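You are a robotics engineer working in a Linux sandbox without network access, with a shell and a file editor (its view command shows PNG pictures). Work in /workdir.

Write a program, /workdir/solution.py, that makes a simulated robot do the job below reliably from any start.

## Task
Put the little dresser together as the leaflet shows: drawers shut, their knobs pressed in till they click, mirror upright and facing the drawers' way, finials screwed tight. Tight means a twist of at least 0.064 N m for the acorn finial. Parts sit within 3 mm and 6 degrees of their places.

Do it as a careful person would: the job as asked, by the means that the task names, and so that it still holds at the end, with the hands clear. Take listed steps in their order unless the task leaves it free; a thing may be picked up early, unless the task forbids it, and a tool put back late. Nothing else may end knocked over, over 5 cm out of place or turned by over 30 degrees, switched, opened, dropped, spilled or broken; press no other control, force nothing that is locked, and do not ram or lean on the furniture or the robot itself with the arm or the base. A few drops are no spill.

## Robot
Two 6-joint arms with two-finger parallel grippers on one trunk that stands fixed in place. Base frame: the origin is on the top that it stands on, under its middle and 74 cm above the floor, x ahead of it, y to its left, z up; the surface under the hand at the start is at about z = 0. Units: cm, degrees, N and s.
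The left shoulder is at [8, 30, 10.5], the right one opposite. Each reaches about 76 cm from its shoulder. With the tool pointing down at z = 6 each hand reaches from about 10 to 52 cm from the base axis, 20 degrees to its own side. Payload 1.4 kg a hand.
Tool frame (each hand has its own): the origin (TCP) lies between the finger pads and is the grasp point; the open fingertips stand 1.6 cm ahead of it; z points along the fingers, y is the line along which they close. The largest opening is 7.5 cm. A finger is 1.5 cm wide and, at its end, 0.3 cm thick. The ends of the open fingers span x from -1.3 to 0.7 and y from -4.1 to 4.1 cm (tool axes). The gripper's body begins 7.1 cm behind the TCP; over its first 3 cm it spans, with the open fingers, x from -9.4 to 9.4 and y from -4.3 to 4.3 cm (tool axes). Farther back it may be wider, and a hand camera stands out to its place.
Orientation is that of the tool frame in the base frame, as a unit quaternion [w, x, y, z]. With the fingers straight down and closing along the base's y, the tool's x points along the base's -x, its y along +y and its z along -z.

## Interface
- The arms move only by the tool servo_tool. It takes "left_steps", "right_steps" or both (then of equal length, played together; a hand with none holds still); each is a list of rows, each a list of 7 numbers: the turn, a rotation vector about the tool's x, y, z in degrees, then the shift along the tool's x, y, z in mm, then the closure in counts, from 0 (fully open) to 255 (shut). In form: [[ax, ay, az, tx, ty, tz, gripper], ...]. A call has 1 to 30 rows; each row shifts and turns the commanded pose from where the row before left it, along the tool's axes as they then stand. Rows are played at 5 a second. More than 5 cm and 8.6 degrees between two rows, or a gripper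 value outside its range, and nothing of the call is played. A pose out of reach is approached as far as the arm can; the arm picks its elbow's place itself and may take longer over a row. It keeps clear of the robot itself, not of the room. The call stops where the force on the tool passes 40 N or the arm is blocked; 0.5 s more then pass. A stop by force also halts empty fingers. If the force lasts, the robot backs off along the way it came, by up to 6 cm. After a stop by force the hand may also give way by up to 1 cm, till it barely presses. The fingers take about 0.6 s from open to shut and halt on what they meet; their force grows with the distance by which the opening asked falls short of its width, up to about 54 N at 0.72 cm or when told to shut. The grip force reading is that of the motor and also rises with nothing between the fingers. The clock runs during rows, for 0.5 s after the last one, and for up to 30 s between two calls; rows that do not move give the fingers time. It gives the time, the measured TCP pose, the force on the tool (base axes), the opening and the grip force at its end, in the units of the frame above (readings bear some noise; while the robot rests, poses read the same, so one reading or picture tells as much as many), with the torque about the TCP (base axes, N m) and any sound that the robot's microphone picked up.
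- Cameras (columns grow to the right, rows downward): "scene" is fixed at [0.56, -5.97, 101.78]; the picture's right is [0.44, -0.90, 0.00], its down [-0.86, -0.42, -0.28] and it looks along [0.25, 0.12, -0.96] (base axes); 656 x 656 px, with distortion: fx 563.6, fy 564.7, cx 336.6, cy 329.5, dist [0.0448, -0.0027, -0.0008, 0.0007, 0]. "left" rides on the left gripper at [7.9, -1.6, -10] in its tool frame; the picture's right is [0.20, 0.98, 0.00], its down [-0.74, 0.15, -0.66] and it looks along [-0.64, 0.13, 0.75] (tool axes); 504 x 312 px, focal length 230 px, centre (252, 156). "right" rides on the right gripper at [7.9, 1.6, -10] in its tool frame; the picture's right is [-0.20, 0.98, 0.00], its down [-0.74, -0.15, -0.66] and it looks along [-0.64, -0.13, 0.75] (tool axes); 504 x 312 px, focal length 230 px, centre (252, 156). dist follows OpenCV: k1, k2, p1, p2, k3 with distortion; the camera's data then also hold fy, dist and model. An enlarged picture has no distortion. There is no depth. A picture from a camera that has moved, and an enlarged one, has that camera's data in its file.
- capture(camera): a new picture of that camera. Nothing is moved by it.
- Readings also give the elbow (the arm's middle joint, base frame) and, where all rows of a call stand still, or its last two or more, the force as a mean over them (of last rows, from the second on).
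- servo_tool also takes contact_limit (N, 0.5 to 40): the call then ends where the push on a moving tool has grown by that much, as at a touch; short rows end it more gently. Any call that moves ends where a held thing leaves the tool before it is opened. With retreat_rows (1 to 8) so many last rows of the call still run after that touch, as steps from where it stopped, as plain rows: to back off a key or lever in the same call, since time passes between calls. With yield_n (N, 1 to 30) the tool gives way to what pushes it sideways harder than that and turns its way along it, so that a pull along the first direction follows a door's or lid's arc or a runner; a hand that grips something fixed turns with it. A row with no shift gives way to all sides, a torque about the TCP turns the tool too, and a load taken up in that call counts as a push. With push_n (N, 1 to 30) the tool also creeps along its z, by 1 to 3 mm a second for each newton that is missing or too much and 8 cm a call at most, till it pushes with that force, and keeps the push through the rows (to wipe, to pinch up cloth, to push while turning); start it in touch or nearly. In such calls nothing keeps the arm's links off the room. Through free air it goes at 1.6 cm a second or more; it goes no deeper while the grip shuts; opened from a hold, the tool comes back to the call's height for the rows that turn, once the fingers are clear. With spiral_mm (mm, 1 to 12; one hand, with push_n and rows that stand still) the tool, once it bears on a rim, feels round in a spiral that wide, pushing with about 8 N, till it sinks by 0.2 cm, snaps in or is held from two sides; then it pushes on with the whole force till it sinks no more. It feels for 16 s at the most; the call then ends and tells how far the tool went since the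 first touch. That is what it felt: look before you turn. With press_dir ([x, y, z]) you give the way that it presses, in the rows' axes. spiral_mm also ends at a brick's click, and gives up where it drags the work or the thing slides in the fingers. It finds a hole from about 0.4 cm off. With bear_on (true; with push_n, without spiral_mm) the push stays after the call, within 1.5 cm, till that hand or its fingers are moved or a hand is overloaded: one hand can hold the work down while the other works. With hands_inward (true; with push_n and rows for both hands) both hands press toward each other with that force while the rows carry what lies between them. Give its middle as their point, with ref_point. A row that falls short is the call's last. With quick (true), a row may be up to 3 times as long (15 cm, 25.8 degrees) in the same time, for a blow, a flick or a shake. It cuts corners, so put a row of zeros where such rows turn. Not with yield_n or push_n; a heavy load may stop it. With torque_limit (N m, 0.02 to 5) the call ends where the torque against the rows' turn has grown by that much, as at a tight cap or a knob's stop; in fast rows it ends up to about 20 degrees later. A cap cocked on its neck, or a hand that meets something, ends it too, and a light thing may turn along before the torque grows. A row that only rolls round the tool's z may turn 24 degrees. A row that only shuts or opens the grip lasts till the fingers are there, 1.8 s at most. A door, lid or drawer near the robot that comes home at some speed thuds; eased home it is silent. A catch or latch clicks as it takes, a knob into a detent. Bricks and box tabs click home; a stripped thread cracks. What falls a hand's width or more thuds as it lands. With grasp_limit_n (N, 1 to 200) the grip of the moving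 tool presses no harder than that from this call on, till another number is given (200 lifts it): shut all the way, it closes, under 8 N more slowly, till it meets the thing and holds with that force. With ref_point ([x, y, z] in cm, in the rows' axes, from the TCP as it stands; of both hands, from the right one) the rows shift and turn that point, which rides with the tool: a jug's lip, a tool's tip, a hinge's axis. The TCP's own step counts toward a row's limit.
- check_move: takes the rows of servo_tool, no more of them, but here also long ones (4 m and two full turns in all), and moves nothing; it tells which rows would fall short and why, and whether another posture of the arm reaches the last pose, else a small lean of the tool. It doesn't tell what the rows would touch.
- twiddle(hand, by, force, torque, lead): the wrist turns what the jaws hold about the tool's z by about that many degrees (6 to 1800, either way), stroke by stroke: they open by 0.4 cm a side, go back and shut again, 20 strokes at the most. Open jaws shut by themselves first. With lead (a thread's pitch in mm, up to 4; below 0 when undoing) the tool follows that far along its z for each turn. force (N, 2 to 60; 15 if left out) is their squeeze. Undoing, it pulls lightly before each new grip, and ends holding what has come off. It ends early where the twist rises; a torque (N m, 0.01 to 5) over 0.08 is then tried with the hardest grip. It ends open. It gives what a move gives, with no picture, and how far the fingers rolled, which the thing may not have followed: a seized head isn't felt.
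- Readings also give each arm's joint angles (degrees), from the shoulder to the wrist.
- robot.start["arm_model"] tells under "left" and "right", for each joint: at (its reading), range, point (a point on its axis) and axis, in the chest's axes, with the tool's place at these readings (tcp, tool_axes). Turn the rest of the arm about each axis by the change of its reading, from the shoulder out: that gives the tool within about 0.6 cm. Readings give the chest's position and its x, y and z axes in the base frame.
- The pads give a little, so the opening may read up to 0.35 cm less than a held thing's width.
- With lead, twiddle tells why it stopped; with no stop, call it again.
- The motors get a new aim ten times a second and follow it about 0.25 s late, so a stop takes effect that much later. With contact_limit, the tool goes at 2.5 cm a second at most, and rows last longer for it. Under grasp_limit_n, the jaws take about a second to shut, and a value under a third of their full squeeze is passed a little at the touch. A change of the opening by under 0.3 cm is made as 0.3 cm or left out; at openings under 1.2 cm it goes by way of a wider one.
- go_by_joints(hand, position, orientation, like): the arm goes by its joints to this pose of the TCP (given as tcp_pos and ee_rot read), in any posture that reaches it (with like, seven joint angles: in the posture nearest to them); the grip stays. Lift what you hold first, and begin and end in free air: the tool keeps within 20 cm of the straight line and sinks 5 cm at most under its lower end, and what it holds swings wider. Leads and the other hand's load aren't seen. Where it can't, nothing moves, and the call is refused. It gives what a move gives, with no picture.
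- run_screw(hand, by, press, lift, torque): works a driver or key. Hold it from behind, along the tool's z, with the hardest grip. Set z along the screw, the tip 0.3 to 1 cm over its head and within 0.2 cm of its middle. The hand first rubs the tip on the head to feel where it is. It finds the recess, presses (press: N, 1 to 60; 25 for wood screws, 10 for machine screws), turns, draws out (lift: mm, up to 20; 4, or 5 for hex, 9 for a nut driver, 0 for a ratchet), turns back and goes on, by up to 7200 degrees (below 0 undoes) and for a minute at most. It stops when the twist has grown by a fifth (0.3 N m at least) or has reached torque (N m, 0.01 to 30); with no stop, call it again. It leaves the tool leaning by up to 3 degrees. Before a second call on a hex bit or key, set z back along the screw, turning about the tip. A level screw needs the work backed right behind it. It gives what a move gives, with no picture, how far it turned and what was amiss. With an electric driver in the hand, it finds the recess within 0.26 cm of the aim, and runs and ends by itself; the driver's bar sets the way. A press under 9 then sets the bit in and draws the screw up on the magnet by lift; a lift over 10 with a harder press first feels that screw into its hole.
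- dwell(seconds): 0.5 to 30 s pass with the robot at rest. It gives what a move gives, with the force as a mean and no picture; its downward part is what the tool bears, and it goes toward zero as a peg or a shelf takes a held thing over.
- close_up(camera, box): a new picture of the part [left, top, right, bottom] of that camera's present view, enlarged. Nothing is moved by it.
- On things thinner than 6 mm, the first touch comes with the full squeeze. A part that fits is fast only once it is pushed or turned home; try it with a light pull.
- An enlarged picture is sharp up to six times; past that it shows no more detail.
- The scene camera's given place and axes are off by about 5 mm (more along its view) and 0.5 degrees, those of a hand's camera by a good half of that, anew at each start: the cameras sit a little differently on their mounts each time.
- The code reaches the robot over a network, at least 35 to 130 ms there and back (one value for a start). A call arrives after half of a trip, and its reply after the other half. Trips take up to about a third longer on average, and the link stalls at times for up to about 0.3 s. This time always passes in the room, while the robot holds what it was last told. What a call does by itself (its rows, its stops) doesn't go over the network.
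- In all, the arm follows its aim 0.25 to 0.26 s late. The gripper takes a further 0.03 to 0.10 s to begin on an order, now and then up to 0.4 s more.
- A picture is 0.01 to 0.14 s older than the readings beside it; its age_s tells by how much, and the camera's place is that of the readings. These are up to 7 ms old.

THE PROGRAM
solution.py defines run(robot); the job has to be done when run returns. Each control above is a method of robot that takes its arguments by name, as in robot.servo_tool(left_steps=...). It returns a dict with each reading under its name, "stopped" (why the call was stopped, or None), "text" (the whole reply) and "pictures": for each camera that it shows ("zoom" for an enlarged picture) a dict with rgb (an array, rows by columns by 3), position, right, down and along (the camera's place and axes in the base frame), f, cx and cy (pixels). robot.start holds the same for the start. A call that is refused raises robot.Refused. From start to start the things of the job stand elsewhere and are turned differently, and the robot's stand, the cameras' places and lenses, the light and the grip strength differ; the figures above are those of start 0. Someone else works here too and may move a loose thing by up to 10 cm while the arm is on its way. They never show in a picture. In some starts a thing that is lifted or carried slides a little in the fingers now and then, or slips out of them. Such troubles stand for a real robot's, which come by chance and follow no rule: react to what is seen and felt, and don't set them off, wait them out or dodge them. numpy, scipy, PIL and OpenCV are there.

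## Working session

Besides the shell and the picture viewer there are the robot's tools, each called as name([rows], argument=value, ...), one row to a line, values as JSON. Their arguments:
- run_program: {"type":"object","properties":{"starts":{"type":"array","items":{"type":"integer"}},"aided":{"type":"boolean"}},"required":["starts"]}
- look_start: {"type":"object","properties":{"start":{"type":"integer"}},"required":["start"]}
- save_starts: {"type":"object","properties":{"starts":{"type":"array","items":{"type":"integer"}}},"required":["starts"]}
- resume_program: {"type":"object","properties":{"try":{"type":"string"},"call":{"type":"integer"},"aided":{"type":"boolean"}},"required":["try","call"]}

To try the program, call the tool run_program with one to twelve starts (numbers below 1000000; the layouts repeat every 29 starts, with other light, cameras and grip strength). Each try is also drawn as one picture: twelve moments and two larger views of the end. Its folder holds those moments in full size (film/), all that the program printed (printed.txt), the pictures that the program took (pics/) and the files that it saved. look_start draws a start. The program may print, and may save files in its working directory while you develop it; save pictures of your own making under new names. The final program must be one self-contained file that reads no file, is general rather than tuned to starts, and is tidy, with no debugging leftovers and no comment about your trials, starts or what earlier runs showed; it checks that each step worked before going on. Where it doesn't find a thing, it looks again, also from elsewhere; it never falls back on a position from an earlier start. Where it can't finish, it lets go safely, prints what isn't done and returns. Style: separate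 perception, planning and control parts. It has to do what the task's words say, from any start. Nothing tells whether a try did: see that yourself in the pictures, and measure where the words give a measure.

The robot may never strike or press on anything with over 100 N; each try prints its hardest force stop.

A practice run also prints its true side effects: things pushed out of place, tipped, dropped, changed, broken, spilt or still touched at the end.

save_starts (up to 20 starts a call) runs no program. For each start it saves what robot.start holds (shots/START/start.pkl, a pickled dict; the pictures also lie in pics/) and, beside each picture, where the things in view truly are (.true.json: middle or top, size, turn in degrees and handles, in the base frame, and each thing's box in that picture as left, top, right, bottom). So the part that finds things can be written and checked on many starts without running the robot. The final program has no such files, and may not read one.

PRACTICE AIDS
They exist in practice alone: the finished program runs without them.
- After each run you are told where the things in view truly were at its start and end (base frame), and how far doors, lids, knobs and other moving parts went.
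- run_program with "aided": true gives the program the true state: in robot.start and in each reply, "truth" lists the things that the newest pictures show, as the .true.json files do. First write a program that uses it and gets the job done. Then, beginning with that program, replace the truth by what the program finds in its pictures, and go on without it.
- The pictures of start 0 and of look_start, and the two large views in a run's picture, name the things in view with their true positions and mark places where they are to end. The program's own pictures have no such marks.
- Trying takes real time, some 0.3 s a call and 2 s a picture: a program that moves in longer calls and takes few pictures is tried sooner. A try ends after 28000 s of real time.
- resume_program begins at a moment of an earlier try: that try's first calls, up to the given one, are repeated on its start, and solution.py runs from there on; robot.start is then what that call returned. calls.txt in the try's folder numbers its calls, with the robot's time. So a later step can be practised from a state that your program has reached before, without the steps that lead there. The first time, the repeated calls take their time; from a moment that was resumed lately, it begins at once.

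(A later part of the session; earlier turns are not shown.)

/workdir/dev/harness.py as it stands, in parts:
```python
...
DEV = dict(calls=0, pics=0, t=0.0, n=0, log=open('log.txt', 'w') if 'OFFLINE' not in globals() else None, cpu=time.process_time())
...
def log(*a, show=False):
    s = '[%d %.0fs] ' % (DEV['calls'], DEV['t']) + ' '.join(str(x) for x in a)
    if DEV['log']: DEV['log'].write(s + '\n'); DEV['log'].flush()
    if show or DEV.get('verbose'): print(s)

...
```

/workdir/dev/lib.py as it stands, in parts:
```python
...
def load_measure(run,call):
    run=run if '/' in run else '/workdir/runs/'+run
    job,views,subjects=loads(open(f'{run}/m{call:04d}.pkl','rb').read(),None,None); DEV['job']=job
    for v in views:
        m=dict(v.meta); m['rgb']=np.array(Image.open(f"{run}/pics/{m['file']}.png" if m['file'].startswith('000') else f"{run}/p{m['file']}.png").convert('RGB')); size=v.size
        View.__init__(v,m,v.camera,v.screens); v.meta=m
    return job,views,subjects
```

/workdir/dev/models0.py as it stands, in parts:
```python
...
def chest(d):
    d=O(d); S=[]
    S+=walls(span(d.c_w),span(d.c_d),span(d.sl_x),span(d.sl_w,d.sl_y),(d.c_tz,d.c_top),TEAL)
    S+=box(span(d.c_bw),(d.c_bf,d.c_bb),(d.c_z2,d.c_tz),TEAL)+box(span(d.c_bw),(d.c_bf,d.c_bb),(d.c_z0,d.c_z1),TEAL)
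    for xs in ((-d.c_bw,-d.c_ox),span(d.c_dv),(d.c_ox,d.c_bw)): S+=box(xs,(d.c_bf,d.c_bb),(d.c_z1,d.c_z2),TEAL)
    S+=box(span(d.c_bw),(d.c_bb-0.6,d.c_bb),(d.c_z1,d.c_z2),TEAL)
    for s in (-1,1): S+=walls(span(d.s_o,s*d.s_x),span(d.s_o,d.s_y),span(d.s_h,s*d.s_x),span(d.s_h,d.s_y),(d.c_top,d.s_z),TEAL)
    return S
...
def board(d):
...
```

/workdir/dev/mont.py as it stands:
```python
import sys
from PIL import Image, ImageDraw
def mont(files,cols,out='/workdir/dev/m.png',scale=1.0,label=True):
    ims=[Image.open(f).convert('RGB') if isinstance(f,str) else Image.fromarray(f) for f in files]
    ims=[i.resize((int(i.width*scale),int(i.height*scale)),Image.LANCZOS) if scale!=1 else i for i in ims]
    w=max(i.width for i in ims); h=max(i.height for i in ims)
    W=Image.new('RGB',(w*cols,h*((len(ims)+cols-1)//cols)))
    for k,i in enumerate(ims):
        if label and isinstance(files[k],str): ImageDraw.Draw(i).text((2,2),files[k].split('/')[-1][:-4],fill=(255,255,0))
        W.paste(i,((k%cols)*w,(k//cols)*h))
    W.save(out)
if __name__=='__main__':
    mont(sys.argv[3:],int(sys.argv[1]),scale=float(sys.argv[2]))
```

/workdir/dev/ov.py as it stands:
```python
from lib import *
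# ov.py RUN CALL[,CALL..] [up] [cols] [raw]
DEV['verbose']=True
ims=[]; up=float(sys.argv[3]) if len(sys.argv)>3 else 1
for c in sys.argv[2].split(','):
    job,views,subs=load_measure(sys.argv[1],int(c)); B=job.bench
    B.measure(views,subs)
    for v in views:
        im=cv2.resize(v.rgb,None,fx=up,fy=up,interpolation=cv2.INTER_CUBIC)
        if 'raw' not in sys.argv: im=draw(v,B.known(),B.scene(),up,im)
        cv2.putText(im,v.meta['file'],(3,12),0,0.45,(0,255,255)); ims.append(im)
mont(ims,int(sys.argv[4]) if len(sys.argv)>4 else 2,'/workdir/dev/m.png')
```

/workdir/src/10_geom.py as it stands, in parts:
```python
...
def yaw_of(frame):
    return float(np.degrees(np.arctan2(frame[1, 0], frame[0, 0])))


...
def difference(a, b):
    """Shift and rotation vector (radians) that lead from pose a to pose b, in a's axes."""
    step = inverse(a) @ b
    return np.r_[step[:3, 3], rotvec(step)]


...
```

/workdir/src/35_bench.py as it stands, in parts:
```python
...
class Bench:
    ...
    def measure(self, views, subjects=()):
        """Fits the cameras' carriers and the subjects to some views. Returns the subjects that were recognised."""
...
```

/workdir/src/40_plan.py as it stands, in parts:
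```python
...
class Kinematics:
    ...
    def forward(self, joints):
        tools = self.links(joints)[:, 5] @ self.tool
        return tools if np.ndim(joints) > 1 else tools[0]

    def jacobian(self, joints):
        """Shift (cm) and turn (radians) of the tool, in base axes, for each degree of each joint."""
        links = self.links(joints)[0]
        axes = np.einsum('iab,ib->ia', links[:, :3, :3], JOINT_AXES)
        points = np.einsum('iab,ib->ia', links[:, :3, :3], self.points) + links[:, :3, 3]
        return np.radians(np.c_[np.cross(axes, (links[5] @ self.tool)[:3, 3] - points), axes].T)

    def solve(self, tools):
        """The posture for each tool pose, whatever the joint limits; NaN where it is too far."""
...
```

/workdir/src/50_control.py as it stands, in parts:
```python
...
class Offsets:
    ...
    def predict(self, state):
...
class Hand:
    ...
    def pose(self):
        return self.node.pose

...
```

View /workdir/dev/m.png

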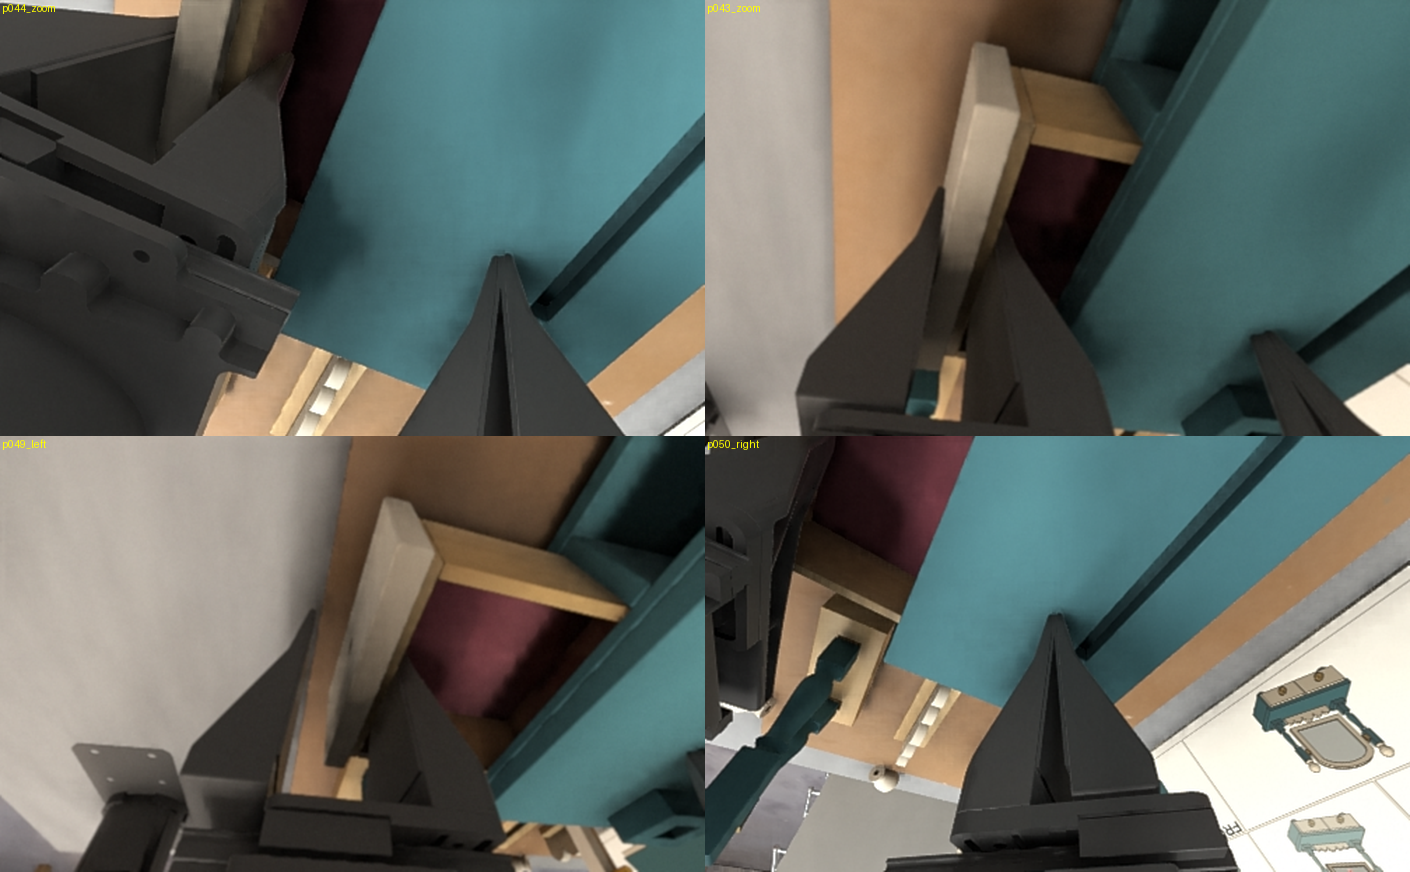

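View /workdir/runs/018_start13/film.png

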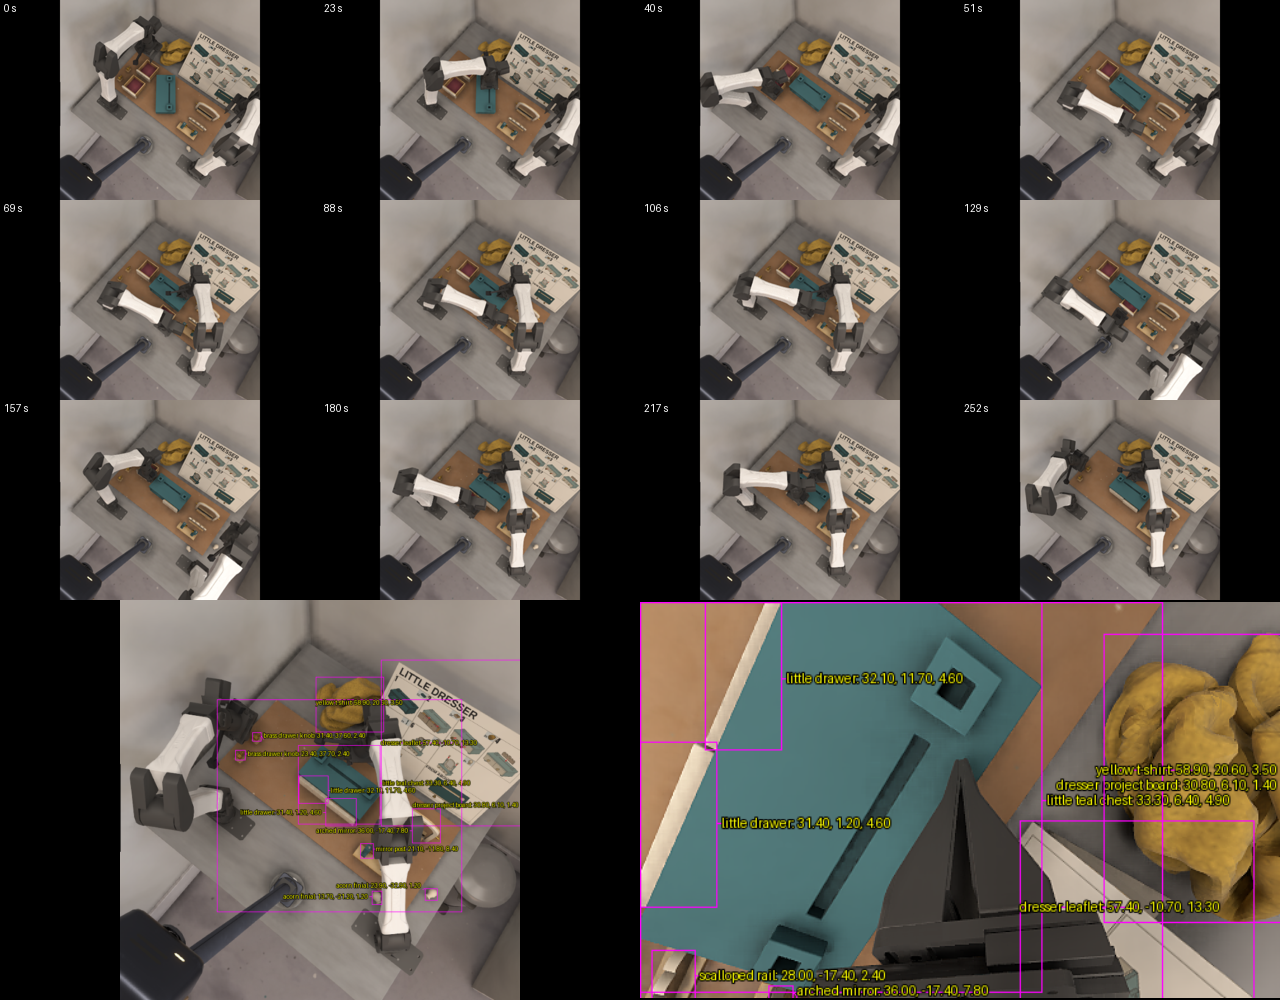

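```bash
cd /workdir/dev && python3 ov.py 018_start13 142 1.4 2
```

```text
[0 0s]   measure 2 knob ev 0.00/0 mv 0.00/0.0 ABSENT hands 0.00/0.0 0.00/0.0 cpu 0.4
```

View /workdir/dev/m.png

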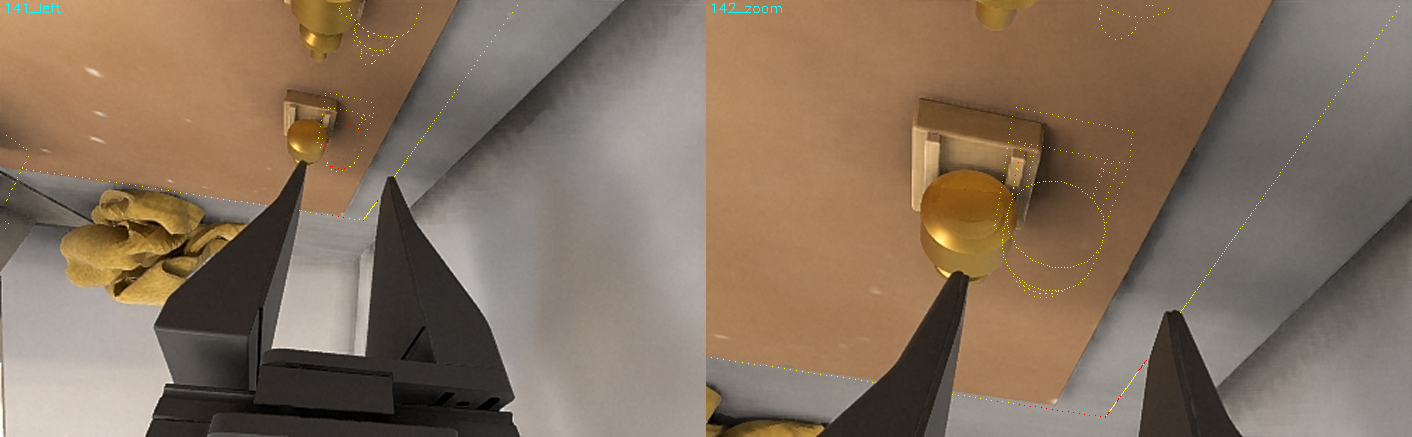

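```bash
cd /workdir/dev && cat > t14.py <<'E'
from lib import *
DEV['verbose']=True
job,views,subs=load_measure('018_start13',142); B=job.bench; h=job.link.left
print('posture',h.posture,'offset',h.offset,'sd',np.sqrt(np.diag(h.offset_cov)),'node sd',np.sqrt(np.diag(h.node.cov)))
print('board',B.board.pose[:3,3],yaw_of(B.board.pose),'chest',B.chest.pose[:3,3],yaw_of(B.chest.pose))
for s in h.offsets.samples: 
    print(s[0][0].round(0), s[0][2].round(1), h.offsets.predict(s[0])[0], np.sqrt(np.diag(h.offsets.predict(s[0])[1])))
h.node.cov*=9; h.offset_cov*=9
B.measure(views,subs); print(h.offset)
E
python3 t14.py; cat ../runs/018_start13/printed.txt | head -5; python3 - <<'E'
import json
for t in json.load(open('/workdir/shots/13/pics/000_scene.true.json'))['things']: print(t['name'],t['centre'],t['yaw'])
E
```

```text
posture [ 23.04 -24.19  49.1  -52.72 -10.56 -20.53] offset [-1.86 -4.09  2.2  -2.82  1.14  3.37] sd [0.63 0.63 0.63 0.62 0.62 0.64] node sd [0.51 0.34 0.25 0.01 0.02 0.01]
board [30.98  6.1   0.  ] -90.63407629489846 chest [33.64  6.77  0.6 ] -92.03003883360502
[ -1.  25. -15. -10.  -1.   1.] [0. 0. 0. 0. 0. 0.] [-0.85 -2.84  2.73 -3.84  1.8   2.97] [0.24 0.35 0.45 0.32 0.25 0.4 ]
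[ -35.   23.  -13.   -6.   -1. -110.] [-0.  -0.1  0.   0.   0.  -0. ] [-1.32 -3.07  2.83 -4.26  0.76  3.26] [0.2  0.25 0.36 0.28 0.18 0.22]
[ -35.   23.  -11.  -10.   -0. -111.] [0.  0.  0.1 0.  0.  0. ] [-1.41 -3.05  3.   -4.07  0.72  3.2 ] [0.18 0.24 0.35 0.29 0.21 0.25]
[-32.  22.  -8.  -8.   0. -62.] [ 0.   0.  -0.   0.2  0.   0. ] [-1.62 -2.94  3.   -4.68  0.95  3.41] [0.26 0.27 0.31 0.2  0.18 0.27]
[-28. -23.  41. -14.  -1. -65.] [ 0.1  0.   0.   0.  -0.  -0. ] [-1.88 -5.08  1.62 -2.    1.13  3.74] [0.25 0.24 0.18 0.15 0.17 0.35]
[-26. -19.  45. -19.  -2. -67.] [0. 0. 0. 0. 0. 0.] [-1.95 -5.02  1.78 -2.25  1.15  3.7 ] [0.28 0.2  0.15 0.13 0.17 0.33]
[-72.  20.   9. -24.  -1. -22.] [0. 0. 0. 0. 0. 0.] [-2.83 -2.68  2.05 -4.45  0.53  4.33] [0.09 0.11 0.13 0.13 0.12 0.16]
[-68.  20.   8. -23.  -1. -26.] [ 0.  -0.2  0.   0.   0.   0. ] [-2.67 -2.67  2.07 -4.51  0.71  4.22] [0.07 0.1  0.12 0.12 0.11 0.12]
[-68.  20.   8. -23.  -1. -26.] [ 0. -0.  0.  0.  0.  0.] [-2.72 -2.67  2.17 -4.42  0.62  4.22] [0.07 0.1  0.12 0.13 0.11 0.12]
[-66.  21.   7. -24.   0. -28.] [ 0.   0.  -0.2 -0.2  0.   0. ] [-2.67 -2.71  2.25 -4.36  0.76  4.29] [0.08 0.11 0.13 0.13 0.13 0.15]
[-58.  26.  -0. -22.  -1. -36.] [0. 0. 0. 0. 0. 0.] [-2.78 -2.58  2.36 -4.75  0.96  4.26] [0.1  0.14 0.18 0.17 0.14 0.14]
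[-60.  14.   4. -14.  -1. -33.] [-0.1  0.   0.   0.   0.   0. ] [-2.55 -3.08  2.32 -4.29  0.93  4.26] [0.1  0.15 0.17 0.15 0.12 0.16]
[-75.   6.  32. -50.  47.  63.] [ 0. -0.  0.  0.  0.  0.] [-2.86 -3.63  2.35 -2.52  0.59  3.2 ] [0.08 0.27 0.27 0.27 0.13 0.27]
[-11.   7.  17. -19.  -6. -82.] [ 0.  0.  0. -0. -0.  0.] [-1.21 -3.93  3.   -4.26  1.38  3.08] [0.24 0.22 0.23 0.15 0.16 0.27]
[-12.   8.  20. -22.  -7. -81.] [-0.  0.  0.  0.  0.  0.] [-1.28 -3.85  3.02 -4.34  1.37  3.13] [0.21 0.21 0.23 0.17 0.17 0.29]
[-60.  -5.  37. -31.  -3. -36.] [0. 0. 0. 0. 0. 0.] [-2.85 -4.21  2.01 -3.06  0.69  4.47] [0.13 0.15 0.15 0.12 0.13 0.18]
[-57.  -3.  35. -30.  -4. -37.] [ 0.   0.   0.  -0.1  0.   0. ] [-2.82 -4.13  2.13 -3.09  0.74  4.41] [0.12 0.14 0.13 0.12 0.13 0.16]
[-55.  -2.  34. -30.  -5. -38.] [ 0.   0.   0.  -2.   2.8  0. ] [-2.58 -4.04  2.22 -3.12  0.74  4.45] [0.13 0.13 0.13 0.14 0.15 0.18]
[-57.  -3.  34. -30.  -4. -37.] [ 0. -0.  0.  0.  0. -0.] [-2.92 -4.13  2.15 -3.23  0.71  4.45] [0.12 0.13 0.12 0.12 0.13 0.17]
[-54.  -1.  33. -31.  -3. -40.] [ 0.   0.   0.  -0.5  0.1  0. ] [-2.52 -4.08  2.28 -3.32  0.85  4.39] [0.12 0.12 0.12 0.12 0.13 0.17]
[-45.   6.  24. -29.  -6. -49.] [ 0.   0.3  0.   0.   0.  -0. ] [-2.46 -3.59  2.51 -4.04  1.    4.03] [0.12 0.12 0.14 0.13 0.15 0.14]
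[-45.   4.  16. -19.  -6. -49.] [ 0. -0. -0.  0.  0.  0.] [-2.06 -3.85  2.56 -3.8   1.13  3.88] [0.12 0.16 0.17 0.14 0.13 0.16]
[-65. -22.  54. -56.  43.  51.] [0.  0.  0.  0.1 0.  0.2] [-2.79 -5.2   2.03 -1.17  1.23  3.42] [0.19 0.28 0.22 0.25 0.22 0.39]
[0 0s]   measure 2 knob ev 0.61/236 mv 0.14/0.4 hands 1.85/1.3 0.00/0.0 cpu 0.4
[ 2.38 -4.6   1.3  -1.11  0.44 -0.23]
[142 252s] FAILED knob0 Trouble('the knob is not where it was')
[142 252s] end pics 48 cpu 20 wall 462
little teal chest [30.6, 7.6, 4.9] -144.0
little drawer [23.9, 26.7, 2.8] -91.0
little drawer [37.4, 26.5, 2.8] -91.0
scalloped rail [28.0, -17.4, 2.4] -91.0
mirror post [21.1, -11.8, 8.4] -91.0
mirror post [21.0, -17.8, 8.4] 89.0
arched mirror [36.0, -17.5, 7.8] -91.0
brass drawer knob [23.4, 37.7, 2.4] -91.0
brass drawer knob [31.4, 37.6, 2.4] -91.0
acorn finial [13.7, -21.2, 1.2] -34.0
acorn finial [23.9, -32.9, 1.2] -109.0Traceback (most recent call last):
  File "<stdin>", line 2, in <module>
KeyError: 'yaw'
```

```bash
cd /workdir/dev && cat > t15.py <<'E'
from lib import *
for run,c in (('018_start13',142),('018_start0',73),('018_start5',50)):
    job,views,subs=load_measure(run,c); B=job.bench
    if c==142:
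        h=job.link.left; h.node.cov*=9; h.offset_cov*=9; B.measure(views,subs)
    print(run,'board',B.board.pose[:3,3],yaw_of(B.board.pose))
    for h in job.link.hands:
        print(h.side); last=None
        for s in h.offsets.samples:
            q=s[0][0]
            if last is not None and np.abs(q-last).max()<9: continue
            last=q
            o=h.offsets.predict(s[0])[0]; A,T=h.kinematics.forward(q),h.kinematics.forward(q+o)
            d=difference(A,T)
            print(q.round(0).astype(int),A[:3,3].round(0),'base',T[:3,3]-A[:3,3],np.degrees(A[:3,:3]@d[3:]).round(1),'tool',d[:3],np.degrees(d[3:]).round(1))
E
python3 t15.py; python3 - <<'E'
import json
for s in (0,5,13):
  for t in json.load(open(f'/workdir/shots/{s}/pics/000_scene.true.json'))['things']:
    if 'board' in t['name']: print(t['centre'],t.get('yaw'))
E
```

```text
018_start13 board [30.98  6.1   0.  ] -90.63407629489846
left
[ -1  25 -15 -10  -1   1] [40. 29. 12.] base [0.35 0.11 0.35] [ 0.8 -3.4  2.2] tool [-0.35  0.11 -0.35] [-0.7 -3.5 -2.1]
[ -35   23  -13   -6   -1 -110] [39. 12. 12.] base [ 0.03 -0.4   0.71] [-2.1 -3.3  2.2] tool [-0.24  0.3  -0.72] [-3.7  1.3 -2.1]
[-32  22  -8  -8   0 -62] [36. 16. 11.] base [ 0.01 -0.72  0.26] [-1.8 -3.7  2. ] tool [-0.7   0.04 -0.3 ] [-3.7 -1.7 -2.1]
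[-28 -23  41 -14  -1 -65] [19. 27.  9.] base [-0.16 -0.14  0.46] [-1.9 -4.6  2. ] tool [-0.14 -0.19 -0.45] [-4.6 -1.8 -1.9]
[-72  20   9 -24  -1 -22] [16.  3.  5.] base [-1.18 -1.25  0.31] [-4.3 -1.4  1.7] tool [-1.31 -1.1  -0.36] [-1.6 -4.3 -1.7]
[-58  26   0 -22  -1 -36] [25.  3.  5.] base [-0.81 -1.44  0.31] [-3.5 -2.7  1.7] tool [-1.47 -0.74 -0.34] [-2.8 -3.4 -1.7]
[-60  14   4 -14  -1 -33] [22.  6. 11.] base [-0.76 -1.04  0.37] [-3.7 -2.5  2. ] tool [-1.06 -0.71 -0.39] [-2.7 -3.6 -1.9]
[-75   6  32 -50  47  63] [23.  3.  5.] base [-1.14 -0.77  0.89] [-5.4 -0.8 -0.5] tool [ 0.01 -0.71 -1.48] [ 3.9 -1.2 -3.7]
[-11   7  17 -19  -6 -82] [33. 28.  8.] base [ 0.17 -0.06  0.52] [ 0.1 -4.5  2. ] tool [-0.1   0.12 -0.53] [-4.6  0.1 -1.7]
[-60  -5  37 -31  -3 -36] [17. 14.  5.] base [-0.72 -0.8   0.54] [-3.9 -2.2  1.8] tool [-0.88 -0.67 -0.49] [-2.6 -3.8 -1.6]
[-45   6  24 -29  -6 -49] [25. 13.  5.] base [-0.39 -0.93  0.47] [-2.8 -3.2  1.8] tool [-0.98 -0.36 -0.38] [-3.5 -2.7 -1.4]
[-45   4  16 -19  -6 -49] [25. 13. 10.] base [-0.38 -0.61  0.53] [-2.7 -3.3  2.1] tool [-0.67 -0.38 -0.46] [-3.6 -2.6 -1.7]
[-65 -22  54 -56  43  51] [23. 14.  6.] base [-0.63 -0.52  1.02] [-5.6 -2.  -0.1] tool [-0.39 -0.45 -1.16] [ 3.7 -2.2 -4.1]
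[ 25 -20  47 -50 -12 -24] [28. 38.  6.] base [-0.3   1.09  1.11] [ 2.4 -3.8  2.4] tool [-0.19  1.07 -1.16] [-3.3 -3.7 -1. ]
right
[  1  26 -16  -8   1  -1] [ 40. -29.  12.] base [0.18 0.05 0.24] [ 0.4 -2.1 -3.5] tool [-0.17  0.05 -0.24] [-0.5 -2.2  3.4]
[ 38  29 -18 -17  12 -66] [34.  1. 12.] base [0.19 0.54 0.4 ] [ 1.3 -0.9 -3.3] tool [ 0.14  0.62 -0.29] [-2.  -0.7  2.9]
[  0 -27  21 -22   0   3] [ 27. -30.  19.] base [ 0.11  0.16 -0.81] [ 1.6 -0.5 -3.3] tool [0.27 0.17 0.77] [ 0.1 -0.5  3.7]
[ 41  54 -56  -6  20 -86] [37. 11. 11.] base [0.48 0.51 0.12] [ 0.8  0.  -3.3] tool [ 0.02  0.71 -0.  ] [-1.6  0.   3. ]
018_start0 board [27.88  3.99  0.  ] -89.93239676075368
left
[ -1  25 -14 -10  -1   1] [40. 29. 12.] base [-0.62 -0.17  0.31] [1.4 0.1 2.8] tool [ 0.62 -0.17 -0.31] [-1.3  0.  -2.8]
[-44   9   3 -12  -1 -48] [28. 12. 13.] base [-0.8   0.47  0.15] [ 1.3 -0.8  2.8] tool [ 0.44 -0.82 -0.14] [-0.8  1.3 -2.8]
[-36  20  -8 -11  -2 -57] [35. 13. 12.] base [-0.8   0.25  0.16] [ 1.4 -0.7  2.4] tool [ 0.21 -0.82 -0.14] [-0.7  1.4 -2.4]
[-42 -28  44 -16  -2 -50] [17. 24.  9.] base [-0.74  0.79  0.25] [ 1.2 -1.1  3. ] tool [ 0.75 -0.78 -0.25] [-1.2  1.2 -3. ]
[-75  23   3 -27  -2 -18] [15. -2.  5.] base [-0.91  0.76 -0.04] [ 1.3 -1.3  2.2] tool [ 0.72 -0.94  0.06] [-1.2  1.3 -2.3]
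[-63  27  -5 -25  -2 -30] [24. -1.  6.] base [-1.03  0.57 -0.14] [ 1.7 -1.   2.4] tool [ 0.52 -1.06  0.13] [-1.   1.7 -2.4]
right
[  0  25 -16  -9   1   1] [ 40. -30.  12.] base [-0.86  0.13  0.2 ] [0.3 1.2 3.3] tool [ 0.86  0.15 -0.19] [-0.3  1.2 -3.3]
[ 35  25 -10 -21  12 -68] [33. -1. 11.] base [-0.94 -0.18 -0.15] [-0.7 -0.1  3.3] tool [ 0.68 -0.68  0.15] [ 1.1  0.1 -3.2]
018_start5 board [34.14 -0.12  0.  ] -91.7465829124051
left
[ -1  25 -14 -10  -1   1] [40. 29. 12.] base [-0.46  0.1   0.35] [-1.1 -0.1  2.2] tool [ 0.46  0.09 -0.35] [ 1.1 -0.1 -2.2]
[-42  19  -9  -9   1 -44] [32. 11. 13.] base [-0.5   0.47  0.17] [-0.9  0.7  2.6] tool [ 0.5  -0.47 -0.15] [ 0.9 -0.8 -2.6]
[-41  28 -20  -8   1 -53] [36.  8. 12.] base [-0.57  0.42  0.15] [-0.8  0.9  2.3] tool [ 0.38 -0.6  -0.15] [ 0.9 -0.8 -2.3]
[-39 -10  32 -22   0 -55] [24. 20.  9.] base [-0.71  0.51  0.22] [-0.8  0.5  2.3] tool [ 0.45 -0.75 -0.22] [ 0.5 -0.8 -2.3]
[-76  29  -7 -24   1 -18] [16. -5.  6.] base [-0.57  0.76  0.14] [0.1 1.5 2.1] tool [ 0.71 -0.62 -0.17] [ 1.5  0.  -2.1]
[-65  39 -21 -18   1 -29] [25. -5.  5.] base [-0.69  0.47  0.09] [-0.2  1.3  2. ] tool [ 0.42 -0.72 -0.1 ] [ 1.3 -0.2 -2. ]
right
[  1   4  10 -14   1   0] [ 31. -30.  12.] base [-0.31  0.29  0.23] [-1.7 -1.9 -2.9] tool [ 0.31  0.3  -0.22] [ 1.7 -1.9  2.9]
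[ 34  24 -11 -11   1 -79] [34. -5. 11.] base [-0.18  0.73  0.15] [-0.6 -2.8 -2.7] tool [ 0.64  0.39 -0.14] [-1.6 -2.4  2.7]
[28.7, 3.8, 1.4] -90.0
[34.5, -0.4, 1.4] -92.0
[30.7, 6.1, 1.4] -91.0
```

```bash
cd /workdir/dev && cat > t16.py <<'E'
from lib import *
from scipy.optimize import minimize
data=[]
for run,c in (('018_start13',142),('018_start0',73),('018_start5',50)):
    job,views,subs=load_measure(run,c); B=job.bench
    if c==142:
        h=job.link.left; h.node.cov*=9; h.offset_cov*=9; B.measure(views,subs)
    for h in job.link.hands: data.append((h.kinematics,h.offsets.samples))
def kernel(kin,S,p):
    q=S[:,0]; ap=S[:,None]-S[None]; T=kin.forward(q); x=T[:,:3,3]
    Ji=np.array([np.linalg.inv(kin.jacobian(a)) for a in q])
    near=np.exp(-0.5*np.sum((ap[:,:,0]/(p['L']*np.array((35,30,30,35,35,70))))**2,2))
    v=p['steady']**2+p['bend']**2*near[...,None]+p['play']**2*np.exp(-np.abs(ap[:,:,1])/1.5)+0.07**2*S[:,None,2]*S[None,:,2]*np.exp(-np.abs(ap[:,:,2])/6)
    K=np.einsum('abi,ij->aibj',v,np.eye(6))
    nx=np.exp(-0.5*np.sum((x[:,None]-x[None])**2,2)/p['Lx']**2)
    K+=np.einsum('ab,aik,bjk->aibj',p['t']**2+p['f']**2*nx,Ji[:,:,:3],Ji[:,:,:3])
    K+=np.einsum('ab,aik,bjk->aibj',np.radians(1)**2*(p['r']**2+p['rf']**2*nx),Ji[:,:,3:],Ji[:,:,3:])
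    A=Ji[:,:,:3]@T[:,:3,:3]; K+=p['tt']**2*np.einsum('aik,bjk->aibj',A,A)
    A=Ji[:,:,3:]@T[:,:3,:3]; K+=np.radians(p['tr'])**2*np.einsum('aik,bjk->aibj',A,A)
    return K.reshape(6*len(S),-1)
def nll(p):
    tot=0
    for kin,s in data:
        S=np.array([a[0] for a in s]); I=block_diag(*[a[1] for a in s]); b=np.concatenate([a[2] for a in s]); K=kernel(kin,S,p)
        M=np.eye(len(K))+I@K; tot+=0.5*np.linalg.slogdet(M)[1]-0.5*b@K@np.linalg.solve(M,b)
    return tot
p0=dict(steady=1.3,bend=0.55,L=1,play=0.18,t=1e-3,f=1e-3,Lx=25,r=1e-3,rf=1e-3,tt=1e-3,tr=1e-3); base=nll(p0)
def opt(names,**init):
    p=dict(p0,**init); r=minimize(lambda x:nll(dict(p,**dict(zip(names,np.exp(x)))))-base,np.log([p[n] for n in names]),method='Nelder-Mead',options=dict(maxfev=500,fatol=0.1,xatol=0.05))
    print(round(r.fun,1),dict(zip(names,np.exp(r.x).round(2).tolist())))
opt(['steady','bend','L','play'])
opt(['steady','bend','L','play','t'],t=0.5)
opt(['steady','bend','L','play','t','f','Lx'],t=0.5,f=0.5)
opt(['steady','bend','L','play','t','f','Lx','r','rf','tt','tr'],t=0.5,f=0.5,r=0.5,rf=0.3,tt=0.2,tr=0.5)
E
time python3 t16.py
```

```text
-38.2 {'steady': 1.91, 'bend': 0.74, 'L': 0.99, 'play': 0.07}
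-116.9 {'steady': 1.55, 'bend': 0.31, 'L': 0.99, 'play': 0.07, 't': 0.54}
-122.2 {'steady': 1.55, 'bend': 0.27, 'L': 0.99, 'play': 0.07, 't': 0.39, 'f': 0.29, 'Lx': 39.7}
-125.5 {'steady': 1.39, 'bend': 0.21, 'L': 0.99, 'play': 0.08, 't': 0.53, 'f': 0.14, 'Lx': 12.76, 'r': 0.75, 'rf': 0.06, 'tt': 0.11, 'tr': 0.25}
real	0m11.129s
user	0m21.436s
sys	0m0.101s
```

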